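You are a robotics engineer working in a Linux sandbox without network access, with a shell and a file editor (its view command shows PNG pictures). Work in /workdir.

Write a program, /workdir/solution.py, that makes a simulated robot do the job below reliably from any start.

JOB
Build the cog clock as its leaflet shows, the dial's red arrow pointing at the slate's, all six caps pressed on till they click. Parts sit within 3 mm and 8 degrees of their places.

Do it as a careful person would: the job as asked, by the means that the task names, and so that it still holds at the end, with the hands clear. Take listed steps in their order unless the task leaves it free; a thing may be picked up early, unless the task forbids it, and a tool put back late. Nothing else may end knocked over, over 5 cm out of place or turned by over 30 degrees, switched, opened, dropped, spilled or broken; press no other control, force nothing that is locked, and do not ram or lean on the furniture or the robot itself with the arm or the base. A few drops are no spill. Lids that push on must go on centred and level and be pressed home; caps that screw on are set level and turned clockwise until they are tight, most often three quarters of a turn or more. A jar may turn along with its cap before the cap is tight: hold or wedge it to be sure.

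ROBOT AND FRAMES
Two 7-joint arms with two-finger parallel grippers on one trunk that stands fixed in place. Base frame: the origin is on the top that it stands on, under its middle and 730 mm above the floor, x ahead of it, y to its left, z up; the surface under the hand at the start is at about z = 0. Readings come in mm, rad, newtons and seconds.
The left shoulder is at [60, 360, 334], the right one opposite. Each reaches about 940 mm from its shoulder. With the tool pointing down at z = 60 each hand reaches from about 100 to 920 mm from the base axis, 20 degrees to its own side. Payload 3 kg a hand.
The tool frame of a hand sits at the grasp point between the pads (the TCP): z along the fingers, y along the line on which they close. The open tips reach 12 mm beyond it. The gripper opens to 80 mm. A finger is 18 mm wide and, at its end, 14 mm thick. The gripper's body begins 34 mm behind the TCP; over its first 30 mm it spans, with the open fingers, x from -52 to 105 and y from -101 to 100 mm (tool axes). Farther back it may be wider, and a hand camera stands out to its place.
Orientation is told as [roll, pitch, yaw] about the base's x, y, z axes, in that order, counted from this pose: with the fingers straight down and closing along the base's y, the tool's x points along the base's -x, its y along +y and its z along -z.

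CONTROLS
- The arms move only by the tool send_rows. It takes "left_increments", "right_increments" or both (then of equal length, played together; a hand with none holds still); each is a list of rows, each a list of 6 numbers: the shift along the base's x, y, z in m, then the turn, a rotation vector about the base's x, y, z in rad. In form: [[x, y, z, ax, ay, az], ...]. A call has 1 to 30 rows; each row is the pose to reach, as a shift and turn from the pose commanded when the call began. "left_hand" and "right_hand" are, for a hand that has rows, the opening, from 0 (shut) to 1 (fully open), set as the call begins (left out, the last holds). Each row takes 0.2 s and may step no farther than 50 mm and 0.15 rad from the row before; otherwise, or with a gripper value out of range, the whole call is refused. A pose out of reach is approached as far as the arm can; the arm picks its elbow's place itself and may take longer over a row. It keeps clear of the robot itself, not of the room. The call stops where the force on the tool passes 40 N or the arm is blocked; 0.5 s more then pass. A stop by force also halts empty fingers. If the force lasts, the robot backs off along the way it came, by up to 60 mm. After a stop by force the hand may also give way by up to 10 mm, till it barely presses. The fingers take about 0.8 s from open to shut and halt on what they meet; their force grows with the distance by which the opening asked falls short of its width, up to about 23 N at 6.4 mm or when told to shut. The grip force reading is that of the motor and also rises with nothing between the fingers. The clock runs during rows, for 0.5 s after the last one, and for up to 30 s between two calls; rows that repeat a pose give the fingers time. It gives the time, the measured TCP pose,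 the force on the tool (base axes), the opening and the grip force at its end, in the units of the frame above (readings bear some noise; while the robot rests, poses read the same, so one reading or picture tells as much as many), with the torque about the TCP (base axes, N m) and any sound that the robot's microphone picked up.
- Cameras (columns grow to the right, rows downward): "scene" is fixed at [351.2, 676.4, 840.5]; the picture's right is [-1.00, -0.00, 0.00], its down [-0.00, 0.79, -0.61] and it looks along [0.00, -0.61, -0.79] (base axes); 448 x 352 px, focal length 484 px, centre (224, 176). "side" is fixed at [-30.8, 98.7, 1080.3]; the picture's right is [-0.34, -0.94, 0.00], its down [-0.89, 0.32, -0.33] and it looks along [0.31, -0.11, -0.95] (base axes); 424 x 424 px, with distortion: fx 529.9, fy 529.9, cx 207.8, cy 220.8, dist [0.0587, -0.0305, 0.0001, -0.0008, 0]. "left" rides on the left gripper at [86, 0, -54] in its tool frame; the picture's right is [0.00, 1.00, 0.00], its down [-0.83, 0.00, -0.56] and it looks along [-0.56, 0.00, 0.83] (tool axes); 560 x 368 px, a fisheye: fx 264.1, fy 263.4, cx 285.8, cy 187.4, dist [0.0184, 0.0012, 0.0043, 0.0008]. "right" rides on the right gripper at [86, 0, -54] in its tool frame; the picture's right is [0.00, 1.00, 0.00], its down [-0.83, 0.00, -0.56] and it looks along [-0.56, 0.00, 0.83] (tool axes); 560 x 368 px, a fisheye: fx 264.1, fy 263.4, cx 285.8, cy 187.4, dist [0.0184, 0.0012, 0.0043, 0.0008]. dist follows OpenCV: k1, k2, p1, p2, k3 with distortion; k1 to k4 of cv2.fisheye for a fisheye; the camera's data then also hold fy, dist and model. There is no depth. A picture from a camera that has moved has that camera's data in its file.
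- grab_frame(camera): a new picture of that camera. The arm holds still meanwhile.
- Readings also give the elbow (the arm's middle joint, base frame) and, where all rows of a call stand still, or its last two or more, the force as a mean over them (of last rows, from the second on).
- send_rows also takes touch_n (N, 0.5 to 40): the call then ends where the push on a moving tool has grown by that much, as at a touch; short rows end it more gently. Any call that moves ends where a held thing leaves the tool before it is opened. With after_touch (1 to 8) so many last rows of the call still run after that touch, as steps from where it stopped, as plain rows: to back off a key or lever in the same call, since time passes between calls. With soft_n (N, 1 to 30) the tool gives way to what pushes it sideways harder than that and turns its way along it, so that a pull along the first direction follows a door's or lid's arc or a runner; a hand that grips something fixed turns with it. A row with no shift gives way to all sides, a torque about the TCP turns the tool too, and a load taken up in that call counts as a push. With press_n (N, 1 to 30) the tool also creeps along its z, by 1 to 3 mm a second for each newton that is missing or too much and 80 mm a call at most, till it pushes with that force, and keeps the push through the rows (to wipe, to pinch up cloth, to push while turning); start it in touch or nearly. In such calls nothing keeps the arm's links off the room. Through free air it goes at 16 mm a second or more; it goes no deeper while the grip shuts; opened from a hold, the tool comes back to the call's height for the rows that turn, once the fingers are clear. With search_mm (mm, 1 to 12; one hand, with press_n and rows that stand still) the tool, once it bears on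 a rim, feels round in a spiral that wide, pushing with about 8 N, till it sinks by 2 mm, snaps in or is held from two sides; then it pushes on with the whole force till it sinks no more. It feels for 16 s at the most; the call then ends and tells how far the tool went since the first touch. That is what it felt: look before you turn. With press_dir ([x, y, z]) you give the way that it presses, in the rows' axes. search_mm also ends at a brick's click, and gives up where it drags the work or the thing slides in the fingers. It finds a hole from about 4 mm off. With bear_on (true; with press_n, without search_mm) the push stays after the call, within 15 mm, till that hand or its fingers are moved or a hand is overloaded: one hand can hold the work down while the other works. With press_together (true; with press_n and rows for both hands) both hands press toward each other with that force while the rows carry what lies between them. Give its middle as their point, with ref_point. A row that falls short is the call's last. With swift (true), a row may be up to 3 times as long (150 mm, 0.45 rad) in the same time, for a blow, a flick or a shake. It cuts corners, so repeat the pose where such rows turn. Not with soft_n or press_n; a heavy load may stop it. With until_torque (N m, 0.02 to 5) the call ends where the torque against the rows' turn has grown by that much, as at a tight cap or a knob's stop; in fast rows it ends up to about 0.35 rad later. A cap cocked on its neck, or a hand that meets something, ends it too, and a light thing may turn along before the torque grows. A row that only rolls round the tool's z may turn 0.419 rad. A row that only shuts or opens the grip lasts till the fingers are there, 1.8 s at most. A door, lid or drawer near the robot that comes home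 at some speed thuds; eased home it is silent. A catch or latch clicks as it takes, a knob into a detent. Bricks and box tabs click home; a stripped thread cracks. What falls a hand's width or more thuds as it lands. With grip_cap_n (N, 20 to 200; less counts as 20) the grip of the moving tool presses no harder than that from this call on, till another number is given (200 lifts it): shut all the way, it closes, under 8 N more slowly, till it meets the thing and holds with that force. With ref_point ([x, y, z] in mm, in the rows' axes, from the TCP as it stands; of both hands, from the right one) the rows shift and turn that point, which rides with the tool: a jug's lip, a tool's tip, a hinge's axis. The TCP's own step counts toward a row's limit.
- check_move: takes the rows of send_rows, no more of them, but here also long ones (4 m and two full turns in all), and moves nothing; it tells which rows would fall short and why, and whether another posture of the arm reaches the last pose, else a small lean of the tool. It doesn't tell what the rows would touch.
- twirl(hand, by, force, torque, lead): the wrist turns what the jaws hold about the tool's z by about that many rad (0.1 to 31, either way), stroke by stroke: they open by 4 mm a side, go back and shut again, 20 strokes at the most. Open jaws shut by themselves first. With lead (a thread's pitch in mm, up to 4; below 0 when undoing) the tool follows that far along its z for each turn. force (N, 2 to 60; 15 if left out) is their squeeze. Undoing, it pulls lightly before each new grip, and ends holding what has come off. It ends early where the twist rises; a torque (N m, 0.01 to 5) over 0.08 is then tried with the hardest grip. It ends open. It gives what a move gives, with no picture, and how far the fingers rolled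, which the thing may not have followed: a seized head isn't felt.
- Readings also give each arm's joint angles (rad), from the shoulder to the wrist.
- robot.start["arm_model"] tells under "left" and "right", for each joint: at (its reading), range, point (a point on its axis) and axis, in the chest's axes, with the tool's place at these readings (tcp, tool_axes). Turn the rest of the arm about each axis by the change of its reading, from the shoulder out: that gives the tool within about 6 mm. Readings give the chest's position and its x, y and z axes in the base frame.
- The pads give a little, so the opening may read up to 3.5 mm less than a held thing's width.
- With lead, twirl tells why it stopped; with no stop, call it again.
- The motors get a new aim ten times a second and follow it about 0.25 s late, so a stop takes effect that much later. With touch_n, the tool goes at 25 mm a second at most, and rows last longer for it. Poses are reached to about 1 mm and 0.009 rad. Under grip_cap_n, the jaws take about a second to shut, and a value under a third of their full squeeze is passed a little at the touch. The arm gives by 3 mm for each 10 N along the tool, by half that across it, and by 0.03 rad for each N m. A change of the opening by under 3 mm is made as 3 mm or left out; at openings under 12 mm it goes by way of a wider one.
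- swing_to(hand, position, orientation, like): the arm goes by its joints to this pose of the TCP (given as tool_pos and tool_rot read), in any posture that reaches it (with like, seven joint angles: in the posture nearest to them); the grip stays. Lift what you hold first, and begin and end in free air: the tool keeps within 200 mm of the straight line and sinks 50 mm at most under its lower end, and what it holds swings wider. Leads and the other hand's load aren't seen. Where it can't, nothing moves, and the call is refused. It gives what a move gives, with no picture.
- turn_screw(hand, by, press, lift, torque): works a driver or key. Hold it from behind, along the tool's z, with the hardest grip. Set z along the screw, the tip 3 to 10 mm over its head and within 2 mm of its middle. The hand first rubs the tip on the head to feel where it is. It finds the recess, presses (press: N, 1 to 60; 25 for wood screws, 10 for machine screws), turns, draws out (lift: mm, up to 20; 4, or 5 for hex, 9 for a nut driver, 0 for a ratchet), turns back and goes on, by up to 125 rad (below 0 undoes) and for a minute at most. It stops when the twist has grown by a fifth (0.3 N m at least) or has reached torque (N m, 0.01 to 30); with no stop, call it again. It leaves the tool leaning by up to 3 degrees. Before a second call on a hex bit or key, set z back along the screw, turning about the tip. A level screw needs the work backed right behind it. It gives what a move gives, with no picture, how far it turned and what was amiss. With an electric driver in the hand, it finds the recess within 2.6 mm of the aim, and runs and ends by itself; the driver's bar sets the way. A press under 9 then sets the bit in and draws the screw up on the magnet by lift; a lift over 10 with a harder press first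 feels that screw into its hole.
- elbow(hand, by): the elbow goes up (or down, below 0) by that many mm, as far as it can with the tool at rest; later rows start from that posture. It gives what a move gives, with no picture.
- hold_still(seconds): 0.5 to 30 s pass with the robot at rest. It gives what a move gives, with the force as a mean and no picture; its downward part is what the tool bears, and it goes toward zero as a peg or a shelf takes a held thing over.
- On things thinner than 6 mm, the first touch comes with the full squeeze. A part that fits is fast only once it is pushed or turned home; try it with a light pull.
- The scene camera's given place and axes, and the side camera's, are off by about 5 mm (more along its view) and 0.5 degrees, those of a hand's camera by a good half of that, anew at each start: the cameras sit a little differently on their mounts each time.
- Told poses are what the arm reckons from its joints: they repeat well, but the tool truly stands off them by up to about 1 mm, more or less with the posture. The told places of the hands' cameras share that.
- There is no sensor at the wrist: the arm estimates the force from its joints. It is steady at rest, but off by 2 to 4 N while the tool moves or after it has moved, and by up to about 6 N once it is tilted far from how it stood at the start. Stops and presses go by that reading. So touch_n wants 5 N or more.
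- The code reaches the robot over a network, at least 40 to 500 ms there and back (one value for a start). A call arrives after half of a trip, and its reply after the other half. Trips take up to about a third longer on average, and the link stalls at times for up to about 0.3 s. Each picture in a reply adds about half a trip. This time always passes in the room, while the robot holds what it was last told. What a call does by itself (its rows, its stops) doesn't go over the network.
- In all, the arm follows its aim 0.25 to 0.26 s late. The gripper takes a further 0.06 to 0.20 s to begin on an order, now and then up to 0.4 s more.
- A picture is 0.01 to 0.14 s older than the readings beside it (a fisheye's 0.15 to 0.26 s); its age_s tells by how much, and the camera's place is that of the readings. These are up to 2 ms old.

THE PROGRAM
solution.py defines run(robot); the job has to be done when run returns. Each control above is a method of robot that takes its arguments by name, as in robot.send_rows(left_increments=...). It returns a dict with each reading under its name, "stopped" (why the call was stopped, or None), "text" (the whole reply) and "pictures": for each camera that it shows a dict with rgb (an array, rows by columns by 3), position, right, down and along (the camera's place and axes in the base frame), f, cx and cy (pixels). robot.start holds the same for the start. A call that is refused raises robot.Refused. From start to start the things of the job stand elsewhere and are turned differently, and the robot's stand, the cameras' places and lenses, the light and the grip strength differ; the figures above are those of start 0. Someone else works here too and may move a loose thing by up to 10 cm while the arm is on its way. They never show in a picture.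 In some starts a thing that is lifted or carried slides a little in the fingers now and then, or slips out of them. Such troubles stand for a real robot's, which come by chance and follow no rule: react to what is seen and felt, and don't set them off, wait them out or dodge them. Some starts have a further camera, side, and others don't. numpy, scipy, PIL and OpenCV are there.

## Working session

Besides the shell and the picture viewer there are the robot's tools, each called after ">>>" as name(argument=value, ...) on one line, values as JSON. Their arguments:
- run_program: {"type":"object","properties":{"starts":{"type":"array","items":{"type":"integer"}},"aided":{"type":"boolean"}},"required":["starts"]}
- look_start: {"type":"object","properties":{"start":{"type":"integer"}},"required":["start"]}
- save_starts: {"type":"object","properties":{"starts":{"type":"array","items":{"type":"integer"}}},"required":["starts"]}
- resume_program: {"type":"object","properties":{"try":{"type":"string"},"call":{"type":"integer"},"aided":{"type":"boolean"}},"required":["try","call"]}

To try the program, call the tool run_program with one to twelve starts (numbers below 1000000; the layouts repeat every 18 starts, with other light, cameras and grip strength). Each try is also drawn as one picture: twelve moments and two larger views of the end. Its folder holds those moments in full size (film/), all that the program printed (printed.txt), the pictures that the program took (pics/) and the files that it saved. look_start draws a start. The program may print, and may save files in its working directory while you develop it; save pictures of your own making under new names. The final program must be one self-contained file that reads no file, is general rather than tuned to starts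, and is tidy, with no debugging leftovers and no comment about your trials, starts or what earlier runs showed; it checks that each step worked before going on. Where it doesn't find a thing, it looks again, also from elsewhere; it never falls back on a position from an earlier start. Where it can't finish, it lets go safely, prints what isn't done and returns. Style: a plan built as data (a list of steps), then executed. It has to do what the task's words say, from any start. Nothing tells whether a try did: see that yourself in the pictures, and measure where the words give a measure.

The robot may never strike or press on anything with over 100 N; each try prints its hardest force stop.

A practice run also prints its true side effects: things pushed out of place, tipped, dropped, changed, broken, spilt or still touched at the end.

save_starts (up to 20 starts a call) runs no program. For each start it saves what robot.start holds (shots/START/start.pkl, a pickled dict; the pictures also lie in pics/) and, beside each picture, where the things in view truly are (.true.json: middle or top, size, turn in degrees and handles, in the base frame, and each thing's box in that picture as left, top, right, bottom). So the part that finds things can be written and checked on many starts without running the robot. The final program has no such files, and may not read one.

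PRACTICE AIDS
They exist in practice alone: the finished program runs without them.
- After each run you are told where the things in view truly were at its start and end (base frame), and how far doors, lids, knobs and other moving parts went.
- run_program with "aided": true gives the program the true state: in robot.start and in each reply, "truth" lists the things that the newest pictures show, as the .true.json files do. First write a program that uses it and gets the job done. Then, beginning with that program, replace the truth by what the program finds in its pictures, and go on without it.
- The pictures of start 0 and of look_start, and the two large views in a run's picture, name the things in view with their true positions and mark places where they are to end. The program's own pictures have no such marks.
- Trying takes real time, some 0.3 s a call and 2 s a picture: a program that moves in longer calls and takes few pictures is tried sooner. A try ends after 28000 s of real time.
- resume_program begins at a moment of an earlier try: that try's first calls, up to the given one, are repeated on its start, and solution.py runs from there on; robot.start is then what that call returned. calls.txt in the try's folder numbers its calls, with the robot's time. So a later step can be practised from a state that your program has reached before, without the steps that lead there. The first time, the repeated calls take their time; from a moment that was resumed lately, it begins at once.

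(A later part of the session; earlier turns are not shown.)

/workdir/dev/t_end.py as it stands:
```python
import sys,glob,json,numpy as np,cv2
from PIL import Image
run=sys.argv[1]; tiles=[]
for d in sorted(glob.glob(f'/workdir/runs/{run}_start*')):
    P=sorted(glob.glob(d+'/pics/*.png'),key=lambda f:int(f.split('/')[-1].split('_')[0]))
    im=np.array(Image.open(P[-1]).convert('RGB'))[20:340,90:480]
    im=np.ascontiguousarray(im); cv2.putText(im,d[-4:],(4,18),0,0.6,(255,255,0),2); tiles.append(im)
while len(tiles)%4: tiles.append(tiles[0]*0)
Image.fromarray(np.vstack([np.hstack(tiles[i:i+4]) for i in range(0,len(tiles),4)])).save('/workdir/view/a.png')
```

>>> run_program(starts=[1650,1651,1652,1653,1654,1655,1662,1663,1664,1665,1666,1667])

```text
start 1650: the program ran to its end; ended at 1500 s after 1136 calls; force stops 0; side effects: none; picture: runs/085_start1650/film.png
truly, at the start (base frame, mm): slate plaque middle [365.0, -100.0, 52.0], turned -90.0 degrees; big brass wheel middle [530.0, 214.0, 16.0], turned -177.0 degrees; copper wheel middle [397.0, 77.0, 18.0], turned -25.0 degrees; short spacer middle [310.0, 48.0, 17.0], turned 55.0 degrees; big steel wheel middle [551.0, -424.0, 12.0], turned -35.0 degrees; teal wheel middle [483.0, -282.0, 18.0], turned -28.0 degrees; short spacer middle [255.0, 260.0, 17.0], turned -174.0 degrees; small brass wheel middle [374.0, 153.0, 18.0], turned 94.0 degrees; middle spacer middle [263.0, 196.0, 22.0], turned -103.0 degrees; tall spacer middle [303.0, 153.0, 27.0], turned -158.0 degrees; clock dial middle [322.0, -368.0, 18.0], turned -162.0 degrees; hour hand middle [213.0, -65.0, 17.0], turned 23.0 degrees; minute hand middle [242.0, -121.0, 17.0], turned -40.0 degrees; pearl cap middle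 [106.0, 35.0, 6.0], turned 135.0 degrees; pearl cap middle [202.0, -191.0, 18.0], turned -88.0 degrees; pearl cap middle [251.0, 107.0, 18.0], turned 84.0 degrees
truly, at the end (base frame, mm): slate plaque middle [367.0, -103.0, 52.0], turned -90.0 degrees; big brass wheel middle [397.0, -40.0, 30.0], turned 91.0 degrees; copper wheel middle [343.0, -28.0, 40.0], turned -18.0 degrees; short spacer middle [343.0, -27.0, 29.0], turned 83.0 degrees; big steel wheel middle [333.0, -166.0, 30.0], turned -20.0 degrees; teal wheel middle [384.0, -181.0, 40.0], turned -91.0 degrees; short spacer middle [384.0, -181.0, 29.0], turned 157.0 degrees; small brass wheel middle [419.0, -154.0, 50.0], turned 148.0 degrees; middle spacer middle [419.0, -153.0, 34.0], turned -102.0 degrees; tall spacer middle [367.0, -103.0, 39.0], turned -161.0 degrees; clock dial middle [367.0, -104.0, 60.0], turned -90.0 degrees; hour hand middle [373.0, -95.0, 71.0], turned -33.0 degrees; minute hand middle [375.0, -118.0, 80.0], turned -150.0 degrees; pearl cap middle [384.0, -181.0, 52.0], turned 162.0 degrees; pearl cap middle [333.0, -165.0, 42.0], turned -74.0 degrees; pearl cap middle [343.0, -27.0, 52.0], turned 83.0 degrees
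minute hand: the minute hand has jammed or tipped on its pin
The clock is built.

start 1651: the program ran to its end; ended at 1693 s after 1231 calls; force stops 1, the hardest at 40 N; side effects: none; picture: runs/085_start1651/film.png
truly, at the start (base frame, mm): slate plaque middle [371.0, -111.0, 52.0], turned -159.0 degrees; big brass wheel middle [510.0, 204.0, 18.0], turned 94.0 degrees; copper wheel middle [365.0, 195.0, 18.0], turned -172.0 degrees; short spacer middle [200.0, 214.0, 17.0], turned 169.0 degrees; big steel wheel middle [442.0, -364.0, 18.0], turned 86.0 degrees; teal wheel middle [409.0, -279.0, 18.0], turned 177.0 degrees; short spacer middle [99.0, 61.0, 5.0], turned 6.0 degrees; small brass wheel middle [423.0, 59.0, 18.0], turned -57.0 degrees; middle spacer middle [163.0, 96.0, 10.0], turned -59.0 degrees; tall spacer middle [257.0, 304.0, 8.0], turned -4.0 degrees; clock dial middle [335.0, -392.0, 18.0], turned -90.0 degrees; hour hand middle [146.0, -427.0, 5.0], turned 83.0 degrees; minute hand middle [263.0, -500.0, 5.0], turned 146.0 degrees; pearl cap middle [181.0, 34.0, 6.0], turned 72.0 degrees; pearl cap middle [156.0, -177.0, 6.0], turned -134.0 degrees; pearl cap middle [239.0, 175.0, 18.0], turned 159.0 degrees
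truly, at the end (base frame, mm): slate plaque middle [373.0, -110.0, 52.0], turned -159.0 degrees; big brass wheel middle [443.0, -115.0, 30.0], turned 141.0 degrees; copper wheel middle [435.0, -60.0, 40.0], turned -159.0 degrees; short spacer middle [306.0, -153.0, 29.0], turned -99.0 degrees; big steel wheel middle [303.0, -100.0, 30.0], turned 129.0 degrees; teal wheel middle [306.0, -153.0, 40.0], turned -160.0 degrees; short spacer middle [435.0, -60.0, 29.0], turned 59.0 degrees; small brass wheel middle [344.0, -176.0, 50.0], turned -38.0 degrees; middle spacer middle [344.0, -176.0, 34.0], turned -81.0 degrees; tall spacer middle [373.0, -110.0, 39.0], turned 4.0 degrees; clock dial middle [373.0, -110.0, 60.0], turned -159.0 degrees; hour hand middle [383.0, -112.0, 71.0], turned -102.0 degrees; minute hand middle [362.0, -123.0, 80.0], turned 141.0 degrees; pearl cap middle [373.0, -110.0, 91.0], turned 76.0 degrees; pearl cap middle [443.0, -115.0, 42.0], turned 158.0 degrees; pearl cap middle [306.0, -154.0, 52.0], turned 146.0 degrees
The clock is built.

start 1652: the program ran to its end; ended at 1649 s after 1190 calls; force stops 0; side effects: none; picture: runs/085_start1652/film.png
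truly, at the start (base frame, mm): slate plaque middle [365.0, -50.0, 52.0], turned -90.0 degrees; big brass wheel middle [329.0, 142.0, 18.0], turned 49.0 degrees; copper wheel middle [475.0, 158.0, 18.0], turned 64.0 degrees; short spacer middle [251.0, 189.0, 17.0], turned -179.0 degrees; big steel wheel middle [489.0, -385.0, 18.0], turned 74.0 degrees; teal wheel middle [433.0, -224.0, 18.0], turned 37.0 degrees; short spacer middle [177.0, 210.0, 8.0], turned -88.0 degrees; small brass wheel middle [499.0, -15.0, 18.0], turned 72.0 degrees; middle spacer middle [282.0, 330.0, 10.0], turned -108.0 degrees; tall spacer middle [164.0, 300.0, 8.0], turned 88.0 degrees; clock dial middle [335.0, -342.0, 18.0], turned -90.0 degrees; hour hand middle [187.0, -69.0, 16.0], turned -89.0 degrees; minute hand middle [326.0, -467.0, 5.0], turned 172.0 degrees; pearl cap middle [226.0, 61.0, 18.0], turned 10.0 degrees; pearl cap middle [204.0, -168.0, 18.0], turned 23.0 degrees; pearl cap middle [227.0, 132.0, 18.0], turned -58.0 degrees
truly, at the end (base frame, mm): slate plaque middle [368.0, -54.0, 52.0], turned -90.0 degrees; big brass wheel middle [398.0, 9.0, 30.0], turned 89.0 degrees; copper wheel middle [344.0, 22.0, 40.0], turned -19.0 degrees; short spacer middle [344.0, 22.0, 29.0], turned 45.0 degrees; big steel wheel middle [333.0, -117.0, 30.0], turned -18.0 degrees; teal wheel middle [384.0, -133.0, 40.0], turned 0.0 degrees; short spacer middle [384.0, -133.0, 29.0], turned -104.0 degrees; small brass wheel middle [419.0, -105.0, 50.0], turned 31.0 degrees; middle spacer middle [419.0, -105.0, 34.0], turned -109.0 degrees; tall spacer middle [368.0, -54.0, 39.0], turned 32.0 degrees; clock dial middle [368.0, -55.0, 60.0], turned -90.0 degrees; hour hand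 middle [374.0, -46.0, 71.0], turned -32.0 degrees; minute hand middle [376.0, -69.0, 80.0], turned -150.0 degrees; pearl cap middle [333.0, -116.0, 42.0], turned 9.0 degrees; pearl cap middle [419.0, -105.0, 62.0], turned 22.0 degrees; pearl cap middle [344.0, 22.0, 52.0], turned -29.0 degrees
big steel wheel: the big steel wheel has jammed or tipped on its pin
middle spacer: the middle spacer has jammed or tipped on its pin
The clock is built.

start 1653: the program ran to its end; ended at 2059 s after 1215 calls; force stops 0; side effects: none; picture: runs/085_start1653/film.png
truly, at the start (base frame, mm): slate plaque middle [375.0, 34.0, 52.0], turned -172.0 degrees; big brass wheel middle [450.0, 310.0, 18.0], turned -90.0 degrees; copper wheel middle [485.0, 209.0, 18.0], turned -29.0 degrees; short spacer middle [206.0, 217.0, 17.0], turned 42.0 degrees; big steel wheel middle [476.0, -333.0, 18.0], turned -107.0 degrees; teal wheel middle [442.0, -197.0, 18.0], turned 170.0 degrees; short spacer middle [282.0, 384.0, 8.0], turned -179.0 degrees; small brass wheel middle [363.0, 234.0, 18.0], turned 143.0 degrees; middle spacer middle [244.0, 303.0, 22.0], turned -13.0 degrees; tall spacer middle [287.0, 229.0, 27.0], turned 86.0 degrees; clock dial middle [335.0, -292.0, 18.0], turned -90.0 degrees; hour hand middle [195.0, -309.0, 17.0], turned 113.0 degrees; minute hand middle [98.0, -118.0, 5.0], turned 149.0 degrees; pearl cap middle [200.0, 152.0, 18.0], turned 175.0 degrees; pearl cap middle [197.0, -175.0, 18.0], turned -68.0 degrees; pearl cap middle [254.0, 245.0, 18.0], turned 73.0 degrees
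truly, at the end (base frame, mm): slate plaque middle [375.0, 32.0, 52.0], turned -172.0 degrees; big brass wheel middle [442.0, 11.0, 30.0], turned -56.0 degrees; copper wheel middle [447.0, 66.0, 40.0], turned -28.0 degrees; short spacer middle [300.0, 5.0, 29.0], turned 81.0 degrees; big steel wheel middle [309.0, 58.0, 30.0], turned 44.0 degrees; teal wheel middle [300.0, 5.0, 40.0], turned -173.0 degrees; short spacer middle [447.0, 66.0, 29.0], turned -159.0 degrees; small brass wheel middle [332.0, -26.0, 50.0], turned -173.0 degrees; middle spacer middle [332.0, -26.0, 34.0], turned -79.0 degrees; tall spacer middle [375.0, 32.0, 39.0], turned 82.0 degrees; clock dial middle [375.0, 32.0, 60.0], turned -172.0 degrees; hour hand middle [384.0, 28.0, 71.0], turned -115.0 degrees; minute hand middle [361.0, 22.0, 80.0], turned 127.0 degrees; pearl cap middle [309.0, 58.0, 42.0], turned 94.0 degrees; pearl cap middle [300.0, 5.0, 52.0], turned -61.0 degrees; pearl cap middle [442.0, 11.0, 42.0], turned 82.0 degrees
cap: the fingers met something on their way to the cap
hour hand: the fingers met something on their way to the hour hand
The clock is built.

start 1654: the program ran to its end; ended at 1650 s after 1159 calls; force stops 0; side effects: none; picture: runs/085_start1654/film.png
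truly, at the start (base frame, mm): slate plaque middle [365.0, 0.0, 52.0], turned -90.0 degrees; big brass wheel middle [525.0, 315.0, 17.0], turned 86.0 degrees; copper wheel middle [397.0, 298.0, 18.0], turned -34.0 degrees; short spacer middle [306.0, 165.0, 17.0], turned -23.0 degrees; big steel wheel middle [475.0, -289.0, 18.0], turned -5.0 degrees; teal wheel middle [437.0, -179.0, 18.0], turned 147.0 degrees; short spacer middle [152.0, 198.0, 5.0], turned -173.0 degrees; small brass wheel middle [333.0, 223.0, 18.0], turned -90.0 degrees; middle spacer middle [141.0, 233.0, 10.0], turned 43.0 degrees; tall spacer middle [176.0, 337.0, 15.0], turned 57.0 degrees; clock dial middle [328.0, -332.0, 18.0], turned 129.0 degrees; hour hand middle [118.0, -21.0, 5.0], turned 128.0 degrees; minute hand middle [99.0, -118.0, 5.0], turned 168.0 degrees; pearl cap middle [203.0, 186.0, 18.0], turned -170.0 degrees; pearl cap middle [173.0, -138.0, 6.0], turned 169.0 degrees; pearl cap middle [237.0, 220.0, 18.0], turned -90.0 degrees
truly, at the end (base frame, mm): slate plaque middle [362.0, -2.0, 52.0], turned -90.0 degrees; big brass wheel middle [392.0, 62.0, 30.0], turned 90.0 degrees; copper wheel middle [338.0, 74.0, 40.0], turned -90.0 degrees; short spacer middle [338.0, 74.0, 29.0], turned -23.0 degrees; big steel wheel middle [328.0, -64.0, 30.0], turned -162.0 degrees; teal wheel middle [380.0, -80.0, 40.0], turned -179.0 degrees; short spacer middle [380.0, -80.0, 29.0], turned -172.0 degrees; small brass wheel middle [414.0, -51.0, 50.0], turned -90.0 degrees; middle spacer middle [415.0, -52.0, 34.0], turned 46.0 degrees; tall spacer middle [363.0, -2.0, 39.0], turned -19.0 degrees; clock dial middle [363.0, -2.0, 60.0], turned -90.0 degrees; hour hand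 middle [368.0, 7.0, 71.0], turned -33.0 degrees; minute hand middle [370.0, -16.0, 80.0], turned -151.0 degrees; pearl cap middle [362.0, -2.0, 91.0], turned -175.0 degrees; pearl cap middle [329.0, -64.0, 42.0], turned -166.0 degrees; pearl cap middle [338.0, 74.0, 52.0], turned -89.0 degrees
The clock is built.

start 1655: the program ran to its end; ended at 2286 s after 1256 calls; force stops 0; side effects: none; picture: runs/085_start1655/film.png
truly, at the start (base frame, mm): slate plaque middle [315.0, -50.0, 52.0], turned -90.0 degrees; big brass wheel middle [421.0, 239.0, 18.0], turned 24.0 degrees; copper wheel middle [446.0, 145.0, 18.0], turned -97.0 degrees; short spacer middle [178.0, 112.0, 17.0], turned 108.0 degrees; big steel wheel middle [403.0, -393.0, 18.0], turned -11.0 degrees; teal wheel middle [427.0, -215.0, 18.0], turned 65.0 degrees; short spacer middle [148.0, 243.0, 17.0], turned 157.0 degrees; small brass wheel middle [309.0, 158.0, 18.0], turned 157.0 degrees; middle spacer middle [248.0, 120.0, 22.0], turned -56.0 degrees; tall spacer middle [96.0, 257.0, 15.0], turned -123.0 degrees; clock dial middle [285.0, -342.0, 18.0], turned -90.0 degrees; hour hand middle [173.0, -379.0, 17.0], turned 37.0 degrees; minute hand middle [153.0, -52.0, 17.0], turned 122.0 degrees; pearl cap middle [96.0, 77.0, 6.0], turned 122.0 degrees; pearl cap middle [120.0, -222.0, 6.0], turned -175.0 degrees; pearl cap middle [149.0, 190.0, 18.0], turned -31.0 degrees
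truly, at the end (base frame, mm): slate plaque middle [315.0, -56.0, 52.0], turned -90.0 degrees; big brass wheel middle [346.0, 8.0, 30.0], turned -30.0 degrees; copper wheel middle [291.0, 20.0, 40.0], turned -163.0 degrees; short spacer middle [331.0, -134.0, 29.0], turned 106.0 degrees; big steel wheel middle [281.0, -118.0, 30.0], turned -90.0 degrees; teal wheel middle [332.0, -134.0, 40.0], turned 180.0 degrees; short spacer middle [291.0, 20.0, 29.0], turned 100.0 degrees; small brass wheel middle [367.0, -106.0, 50.0], turned 149.0 degrees; middle spacer middle [367.0, -106.0, 34.0], turned -56.0 degrees; tall spacer middle [315.0, -55.0, 39.0], turned -119.0 degrees; clock dial middle [315.0, -56.0, 60.0], turned -91.0 degrees; hour hand middle [321.0, -47.0, 71.0], turned -33.0 degrees; minute hand middle [324.0, -71.0, 79.0], turned -150.0 degrees; pearl cap middle [292.0, 20.0, 52.0], turned 123.0 degrees; pearl cap middle [367.0, -106.0, 62.0], turned -170.0 degrees; pearl cap middle [281.0, -118.0, 42.0], turned -65.0 degrees
short spacer: the short spacer has jammed or tipped on its pin
The clock is built.

start 1662: the program ran to its end; ended at 1617 s after 1123 calls; force stops 0; side effects: none; picture: runs/085_start1662/film.png
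truly, at the start (base frame, mm): slate plaque middle [412.0, -117.0, 52.0], turned 1.0 degrees; big brass wheel middle [532.0, 219.0, 15.0], turned 61.0 degrees; copper wheel middle [370.0, 199.0, 18.0], turned 90.0 degrees; short spacer middle [208.0, 203.0, 17.0], turned 22.0 degrees; big steel wheel middle [522.0, -458.0, 18.0], turned -172.0 degrees; teal wheel middle [435.0, -327.0, 18.0], turned 56.0 degrees; short spacer middle [245.0, 206.0, 17.0], turned -75.0 degrees; small brass wheel middle [378.0, 127.0, 18.0], turned -129.0 degrees; middle spacer middle [159.0, 203.0, 10.0], turned -124.0 degrees; tall spacer middle [297.0, 216.0, 27.0], turned -49.0 degrees; clock dial middle [332.0, -411.0, 18.0], turned 82.0 degrees; hour hand middle [189.0, -242.0, 17.0], turned 147.0 degrees; minute hand middle [213.0, -149.0, 17.0], turned 66.0 degrees; pearl cap middle [147.0, 121.0, 6.0], turned 64.0 degrees; pearl cap middle [58.0, -203.0, 6.0], turned -124.0 degrees; pearl cap middle [181.0, 85.0, 6.0], turned -101.0 degrees
truly, at the end (base frame, mm): slate plaque middle [413.0, -114.0, 52.0], turned 1.0 degrees; big brass wheel middle [348.0, -84.0, 30.0], turned 60.0 degrees; copper wheel middle [337.0, -138.0, 40.0], turned 73.0 degrees; short spacer middle [490.0, -96.0, 29.0], turned 68.0 degrees; big steel wheel middle [475.0, -147.0, 30.0], turned -144.0 degrees; teal wheel middle [490.0, -96.0, 40.0], turned -90.0 degrees; short spacer middle [337.0, -139.0, 29.0], turned -166.0 degrees; small brass wheel middle [462.0, -61.0, 50.0], turned -119.0 degrees; middle spacer middle [462.0, -61.0, 34.0], turned 176.0 degrees; tall spacer middle [413.0, -114.0, 39.0], turned -55.0 degrees; clock dial middle [413.0, -114.0, 60.0], turned 2.0 degrees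; hour hand middle [404.0, -108.0, 71.0], turned 58.0 degrees; minute hand middle [427.0, -105.0, 80.0], turned -60.0 degrees; pearl cap middle [337.0, -138.0, 52.0], turned 66.0 degrees; pearl cap middle [349.0, -84.0, 42.0], turned -7.0 degrees; pearl cap middle [413.0, -114.0, 91.0], turned -99.0 degrees
middle spacer: the middle spacer has jammed or tipped on its pin
The clock is built.

start 1663: the program ran to its end; ended at 1709 s after 1279 calls; force stops 0; side effects: none; picture: runs/085_start1663/film.png
truly, at the start (base frame, mm): slate plaque middle [357.0, -22.0, 52.0], turned -91.0 degrees; big brass wheel middle [447.0, 286.0, 18.0], turned -91.0 degrees; copper wheel middle [454.0, 201.0, 18.0], turned 1.0 degrees; short spacer middle [197.0, 111.0, 17.0], turned -155.0 degrees; big steel wheel middle [543.0, -353.0, 6.0], turned -142.0 degrees; teal wheel middle [406.0, -221.0, 18.0], turned -54.0 degrees; short spacer middle [246.0, 114.0, 17.0], turned 174.0 degrees; small brass wheel middle [355.0, 196.0, 18.0], turned 172.0 degrees; middle spacer middle [271.0, 232.0, 22.0], turned 128.0 degrees; tall spacer middle [324.0, 373.0, 8.0], turned -12.0 degrees; clock dial middle [322.0, -314.0, 18.0], turned -91.0 degrees; hour hand middle [238.0, -312.0, 17.0], turned 123.0 degrees; minute hand middle [237.0, 22.0, 17.0], turned 136.0 degrees; pearl cap middle [160.0, 255.0, 6.0], turned 13.0 degrees; pearl cap middle [183.0, -157.0, 18.0], turned 57.0 degrees; pearl cap middle [217.0, 214.0, 18.0], turned 84.0 degrees
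truly, at the end (base frame, mm): slate plaque middle [359.0, -25.0, 52.0], turned -91.0 degrees; big brass wheel middle [391.0, 38.0, 30.0], turned -90.0 degrees; copper wheel middle [337.0, 51.0, 40.0], turned -90.0 degrees; short spacer middle [375.0, -103.0, 29.0], turned -107.0 degrees; big steel wheel middle [324.0, -87.0, 30.0], turned -91.0 degrees; teal wheel middle [375.0, -103.0, 40.0], turned -91.0 degrees; short spacer middle [336.0, 51.0, 29.0], turned 98.0 degrees; small brass wheel middle [411.0, -76.0, 50.0], turned 149.0 degrees; middle spacer middle [411.0, -75.0, 34.0], turned 127.0 degrees; tall spacer middle [359.0, -25.0, 39.0], turned 68.0 degrees; clock dial middle [360.0, -25.0, 60.0], turned -89.0 degrees; hour hand middle [365.0, -16.0, 71.0], turned -34.0 degrees; minute hand middle [368.0, -40.0, 79.0], turned -151.0 degrees; pearl cap middle [375.0, -103.0, 52.0], turned 53.0 degrees; pearl cap middle [410.0, -76.0, 62.0], turned 59.0 degrees; pearl cap middle [337.0, 52.0, 52.0], turned 102.0 degrees
short spacer: the short spacer has jammed or tipped on its pin
small brass wheel: the small brass wheel has jammed or tipped on its pin
small brass wheel: the small brass wheel has jammed or tipped on its pin
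cap: the cap slipped out of the fingers
The clock is built.

start 1664: the program ran to its end; ended at 1831 s after 1209 calls; force stops 0; side effects: none; picture: runs/085_start1664/film.png
truly, at the start (base frame, mm): slate plaque middle [371.0, 19.0, 52.0], turned -88.0 degrees; big brass wheel middle [423.0, 360.0, 18.0], turned 165.0 degrees; copper wheel middle [380.0, 231.0, 18.0], turned -61.0 degrees; short spacer middle [166.0, 447.0, 5.0], turned 161.0 degrees; big steel wheel middle [385.0, -294.0, 18.0], turned 96.0 degrees; teal wheel middle [499.0, -206.0, 6.0], turned 81.0 degrees; short spacer middle [159.0, 272.0, 17.0], turned -40.0 degrees; small brass wheel middle [302.0, 254.0, 18.0], turned -106.0 degrees; middle spacer middle [161.0, 173.0, 22.0], turned -88.0 degrees; tall spacer middle [91.0, 203.0, 15.0], turned -8.0 degrees; clock dial middle [285.0, -242.0, 18.0], turned -90.0 degrees; hour hand middle [33.0, -218.0, 5.0], turned 47.0 degrees; minute hand middle [181.0, 72.0, 17.0], turned 127.0 degrees; pearl cap middle [37.0, 198.0, 6.0], turned 49.0 degrees; pearl cap middle [173.0, -56.0, 18.0], turned 117.0 degrees; pearl cap middle [5.0, 236.0, 6.0], turned 105.0 degrees
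truly, at the end (base frame, mm): slate plaque middle [370.0, 17.0, 52.0], turned -87.0 degrees; big brass wheel middle [397.0, 82.0, 30.0], turned 150.0 degrees; copper wheel middle [342.0, 92.0, 40.0], turned -88.0 degrees; short spacer middle [390.0, -60.0, 29.0], turned 112.0 degrees; big steel wheel middle [338.0, -47.0, 30.0], turned -16.0 degrees; teal wheel middle [390.0, -60.0, 40.0], turned 93.0 degrees; short spacer middle [342.0, 92.0, 29.0], turned -46.0 degrees; small brass wheel middle [423.0, -30.0, 50.0], turned 152.0 degrees; middle spacer middle [424.0, -31.0, 34.0], turned -73.0 degrees; tall spacer middle [369.0, 17.0, 39.0], turned -8.0 degrees; clock dial middle [370.0, 17.0, 60.0], turned -87.0 degrees; hour hand middle [375.0, 26.0, 71.0], turned -29.0 degrees; minute hand middle [379.0, 3.0, 79.0], turned -148.0 degrees; pearl cap middle [390.0, -60.0, 52.0], turned -5.0 degrees; pearl cap middle [397.0, 82.0, 42.0], turned 121.0 degrees; pearl cap middle [370.0, 17.0, 91.0], turned 122.0 degrees
short spacer: the short spacer is not on its pin
The clock is built.

start 1665: the program ran to its end; ended at 2019 s after 1390 calls; force stops 2, the hardest at 40 N; side effects: none; picture: runs/085_start1665/film.png
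truly, at the start (base frame, mm): slate plaque middle [315.0, 0.0, 52.0], turned -90.0 degrees; big brass wheel middle [330.0, 300.0, 18.0], turned -123.0 degrees; copper wheel middle [402.0, 171.0, 18.0], turned -103.0 degrees; short spacer middle [153.0, 156.0, 17.0], turned -19.0 degrees; big steel wheel middle [457.0, -331.0, 18.0], turned -93.0 degrees; teal wheel middle [427.0, -235.0, 18.0], turned -17.0 degrees; short spacer middle [158.0, 200.0, 17.0], turned -78.0 degrees; small brass wheel middle [315.0, 190.0, 18.0], turned -90.0 degrees; middle spacer middle [131.0, 248.0, 10.0], turned -68.0 degrees; tall spacer middle [103.0, 168.0, 15.0], turned 104.0 degrees; clock dial middle [259.0, -278.0, 18.0], turned 155.0 degrees; hour hand middle [112.0, 46.0, 5.0], turned -128.0 degrees; minute hand middle [173.0, -52.0, 17.0], turned -167.0 degrees; pearl cap middle [63.0, 159.0, 6.0], turned -140.0 degrees; pearl cap middle [187.0, -144.0, 18.0], turned 114.0 degrees; pearl cap middle [-29.0, 111.0, 6.0], turned -106.0 degrees
truly, at the end (base frame, mm): slate plaque middle [316.0, -3.0, 52.0], turned -90.0 degrees; big brass wheel middle [346.0, 61.0, 30.0], turned -90.0 degrees; copper wheel middle [292.0, 73.0, 40.0], turned -162.0 degrees; short spacer middle [332.0, -81.0, 29.0], turned -54.0 degrees; big steel wheel middle [282.0, -65.0, 30.0], turned -18.0 degrees; teal wheel middle [333.0, -80.0, 40.0], turned 90.0 degrees; short spacer middle [292.0, 73.0, 29.0], turned -93.0 degrees; small brass wheel middle [368.0, -53.0, 50.0], turned 29.0 degrees; middle spacer middle [368.0, -53.0, 34.0], turned -137.0 degrees; tall spacer middle [316.0, -3.0, 39.0], turned 105.0 degrees; clock dial middle [316.0, -3.0, 60.0], turned -91.0 degrees; hour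 hand middle [322.0, 6.0, 71.0], turned -33.0 degrees; minute hand middle [323.0, -18.0, 80.0], turned -153.0 degrees; pearl cap middle [292.0, 74.0, 52.0], turned -120.0 degrees; pearl cap middle [282.0, -64.0, 42.0], turned 72.0 degrees; pearl cap middle [333.0, -81.0, 52.0], turned -155.0 degrees
The clock is built.

start 1666: the program ran to its end; ended at 1689 s after 1187 calls; force stops 0; side effects: none; picture: runs/085_start1666/film.png
truly, at the start (base frame, mm): slate plaque middle [397.0, -93.0, 52.0], turned 12.0 degrees; big brass wheel middle [344.0, 86.0, 18.0], turned 6.0 degrees; copper wheel middle [497.0, 187.0, 18.0], turned 2.0 degrees; short spacer middle [182.0, 313.0, 8.0], turned 94.0 degrees; big steel wheel middle [523.0, -344.0, 17.0], turned -45.0 degrees; teal wheel middle [422.0, -323.0, 18.0], turned 119.0 degrees; short spacer middle [257.0, 288.0, 17.0], turned 127.0 degrees; small brass wheel middle [353.0, 267.0, 18.0], turned 19.0 degrees; middle spacer middle [290.0, 403.0, 10.0], turned -54.0 degrees; tall spacer middle [299.0, 301.0, 27.0], turned 78.0 degrees; clock dial middle [307.0, -277.0, 18.0], turned 92.0 degrees; hour hand middle [237.0, 97.0, 17.0], turned -40.0 degrees; minute hand middle [136.0, -55.0, 5.0], turned 127.0 degrees; pearl cap middle [125.0, 136.0, 6.0], turned -97.0 degrees; pearl cap middle [205.0, -188.0, 18.0], turned 77.0 degrees; pearl cap middle [260.0, 231.0, 18.0], turned 53.0 degrees
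truly, at the end (base frame, mm): slate plaque middle [396.0, -94.0, 52.0], turned 12.0 degrees; big brass wheel middle [327.0, -78.0, 30.0], turned -48.0 degrees; copper wheel middle [327.0, -134.0, 40.0], turned 12.0 degrees; short spacer middle [469.0, -62.0, 29.0], turned -178.0 degrees; big steel wheel middle [464.0, -115.0, 30.0], turned 83.0 degrees; teal wheel middle [469.0, -62.0, 40.0], turned -78.0 degrees; short spacer middle [327.0, -134.0, 29.0], turned 68.0 degrees; small brass wheel middle [435.0, -33.0, 50.0], turned 11.0 degrees; middle spacer middle [434.0, -33.0, 34.0], turned -59.0 degrees; tall spacer middle [397.0, -94.0, 39.0], turned 80.0 degrees; clock dial middle [397.0, -94.0, 60.0], turned 13.0 degrees; hour hand middle [386.0, -91.0, 71.0], turned 70.0 degrees; minute hand middle [408.0, -83.0, 80.0], turned -47.0 degrees; pearl cap middle [396.0, -94.0, 91.0], turned -103.0 degrees; pearl cap middle [327.0, -134.0, 52.0], turned 74.0 degrees; pearl cap middle [434.0, -33.0, 62.0], turned 54.0 degrees
The clock is built.

start 1667: the program ran to its end; ended at 1727 s after 1199 calls; force stops 0; side effects: none; picture: runs/085_start1667/film.png
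truly, at the start (base frame, mm): slate plaque middle [365.0, 0.0, 52.0], turned -90.0 degrees; big brass wheel middle [445.0, 283.0, 18.0], turned 20.0 degrees; copper wheel middle [411.0, 187.0, 18.0], turned 106.0 degrees; short spacer middle [193.0, 174.0, 17.0], turned 23.0 degrees; big steel wheel middle [463.0, -350.0, 18.0], turned 78.0 degrees; teal wheel middle [462.0, -227.0, 18.0], turned -34.0 degrees; short spacer middle [228.0, 403.0, 5.0], turned 171.0 degrees; small brass wheel middle [492.0, 64.0, 18.0], turned -74.0 degrees; middle spacer middle [204.0, 283.0, 22.0], turned 118.0 degrees; tall spacer middle [215.0, 219.0, 27.0], turned 173.0 degrees; clock dial middle [335.0, -292.0, 18.0], turned -90.0 degrees; hour hand middle [203.0, -316.0, 17.0], turned -130.0 degrees; minute hand middle [205.0, -53.0, 17.0], turned -67.0 degrees; pearl cap middle [220.0, 125.0, 18.0], turned 61.0 degrees; pearl cap middle [181.0, -173.0, 6.0], turned 175.0 degrees; pearl cap middle [263.0, 193.0, 18.0], turned 103.0 degrees
truly, at the end (base frame, mm): slate plaque middle [369.0, 0.0, 52.0], turned -90.0 degrees; big brass wheel middle [398.0, 65.0, 30.0], turned 31.0 degrees; copper wheel middle [345.0, 76.0, 40.0], turned 54.0 degrees; short spacer middle [344.0, 76.0, 29.0], turned 9.0 degrees; big steel wheel middle [335.0, -62.0, 30.0], turned -18.0 degrees; teal wheel middle [386.0, -78.0, 40.0], turned -90.0 degrees; short spacer middle [386.0, -77.0, 29.0], turned 144.0 degrees; small brass wheel middle [421.0, -49.0, 50.0], turned -91.0 degrees; middle spacer middle [421.0, -50.0, 34.0], turned 118.0 degrees; tall spacer middle [369.0, 0.0, 39.0], turned 177.0 degrees; clock dial middle [369.0, 0.0, 60.0], turned -85.0 degrees; hour hand middle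 [375.0, 9.0, 71.0], turned -33.0 degrees; minute hand middle [377.0, -14.0, 80.0], turned -150.0 degrees; pearl cap middle [335.0, -62.0, 42.0], turned 47.0 degrees; pearl cap middle [369.0, 0.0, 91.0], turned 178.0 degrees; pearl cap middle [344.0, 76.0, 52.0], turned 89.0 degrees
big steel wheel: the big steel wheel slipped out of the fingers
dial: the dial slipped out of the fingers
The clock is built.
```

```bash
cd /workdir && cmp solution.py runs/085_start1667/solution.py && echo "same file as run 085"; python -m py_compile solution.py && echo compiles; grep -nE 'open\(|pickle|truth|debug|imwrite|np\.(load|save)|TODO|\btrial|start [0-9]' solution.py; sed -n 1,28p solution.py; cat runs/085_start*/printed.txt | sed -E 's/^[a-z ]+: //; s/the (big |small |short |middle |tall )?[a-z]*( wheel| hand|spacer|dial|cap)/the PART/' | sort | uniq -c; python dev/t_end.py 085
```

```text
same file as run 085
compiles
"""Builds the cog clock. The leaflet's steps are listed in PLAN, at the end of this file.

The hand cameras find the slate and the parts, by fitting the edges of their models to the pictures. Each part is taken by
its hub, threaded onto its pin by eye and by touch, and seen to sit right, or heard to click, before the next step begins.
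Lengths are in mm.
"""
from contextlib import suppress
from copy import copy
from dataclasses import dataclass, replace
from functools import cache, cached_property, partial
from itertools import chain, compress, cycle, islice, product

import cv2
import numpy as np
from scipy.spatial.distance import cdist
from scipy.spatial.transform import Rotation
from scipy.stats import siegelslopes


class Stuck(Exception):
    """The job can't be finished."""


class Trouble(Exception):
    """A step did not go as planned, and may be tried again."""


class Slip(Trouble):
     12 The clock is built.
      8 the PART has jammed or tipped on its pin
      1 the PART is not on its pin
      3 the PART slipped out of the fingers
      2 the fingers met something on their way to the PART
```

View /workdir/view/a.png

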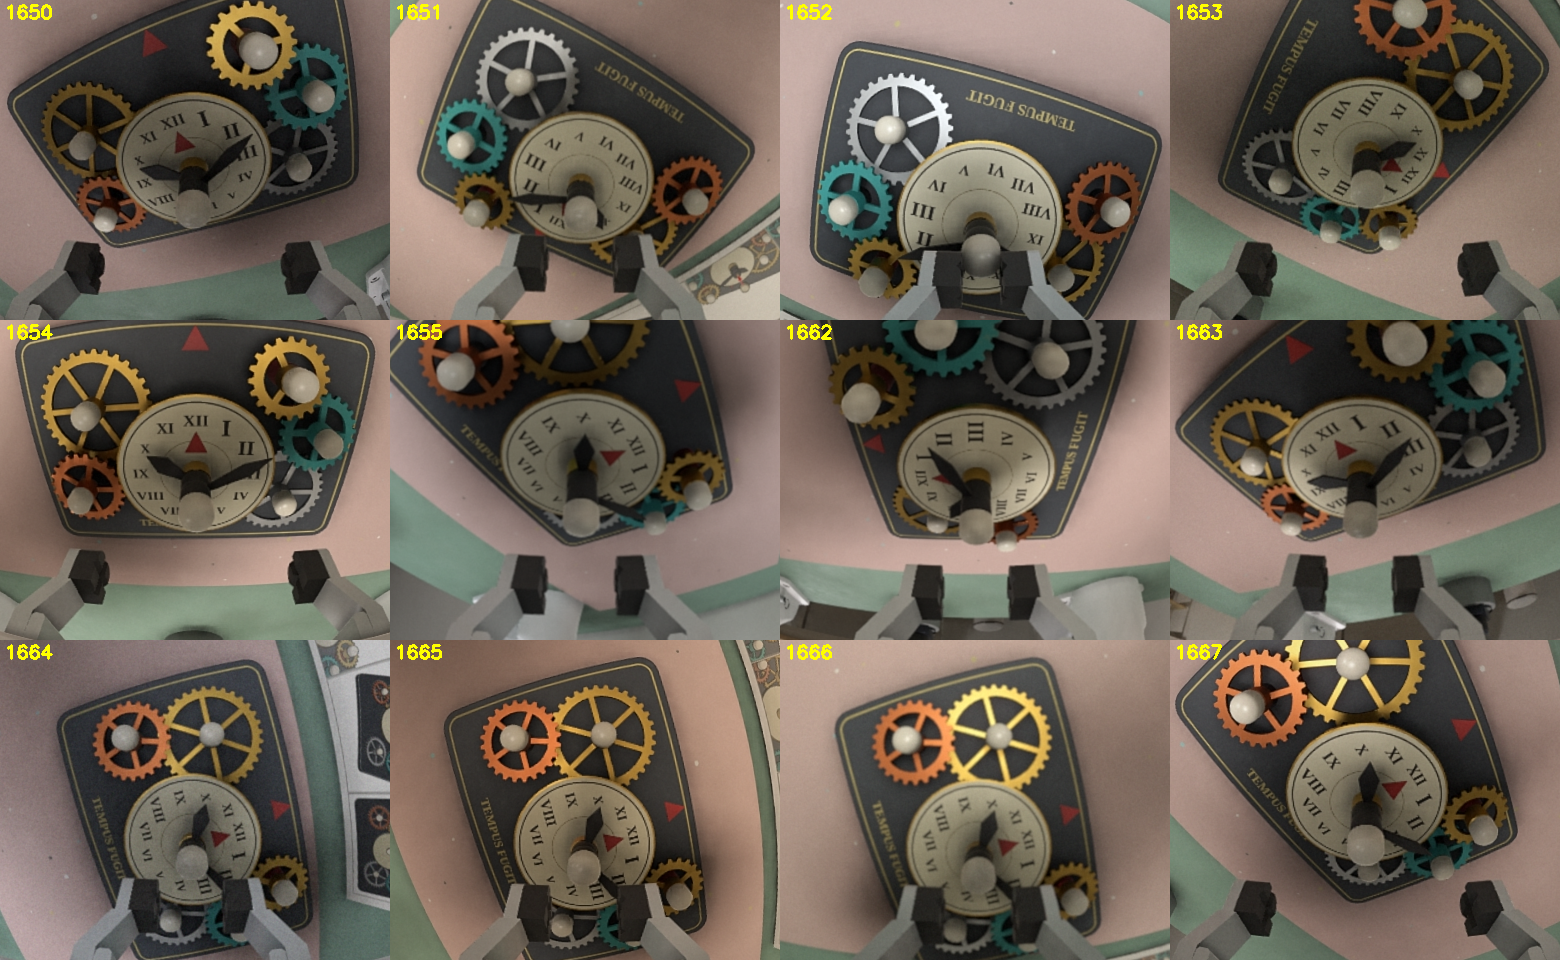

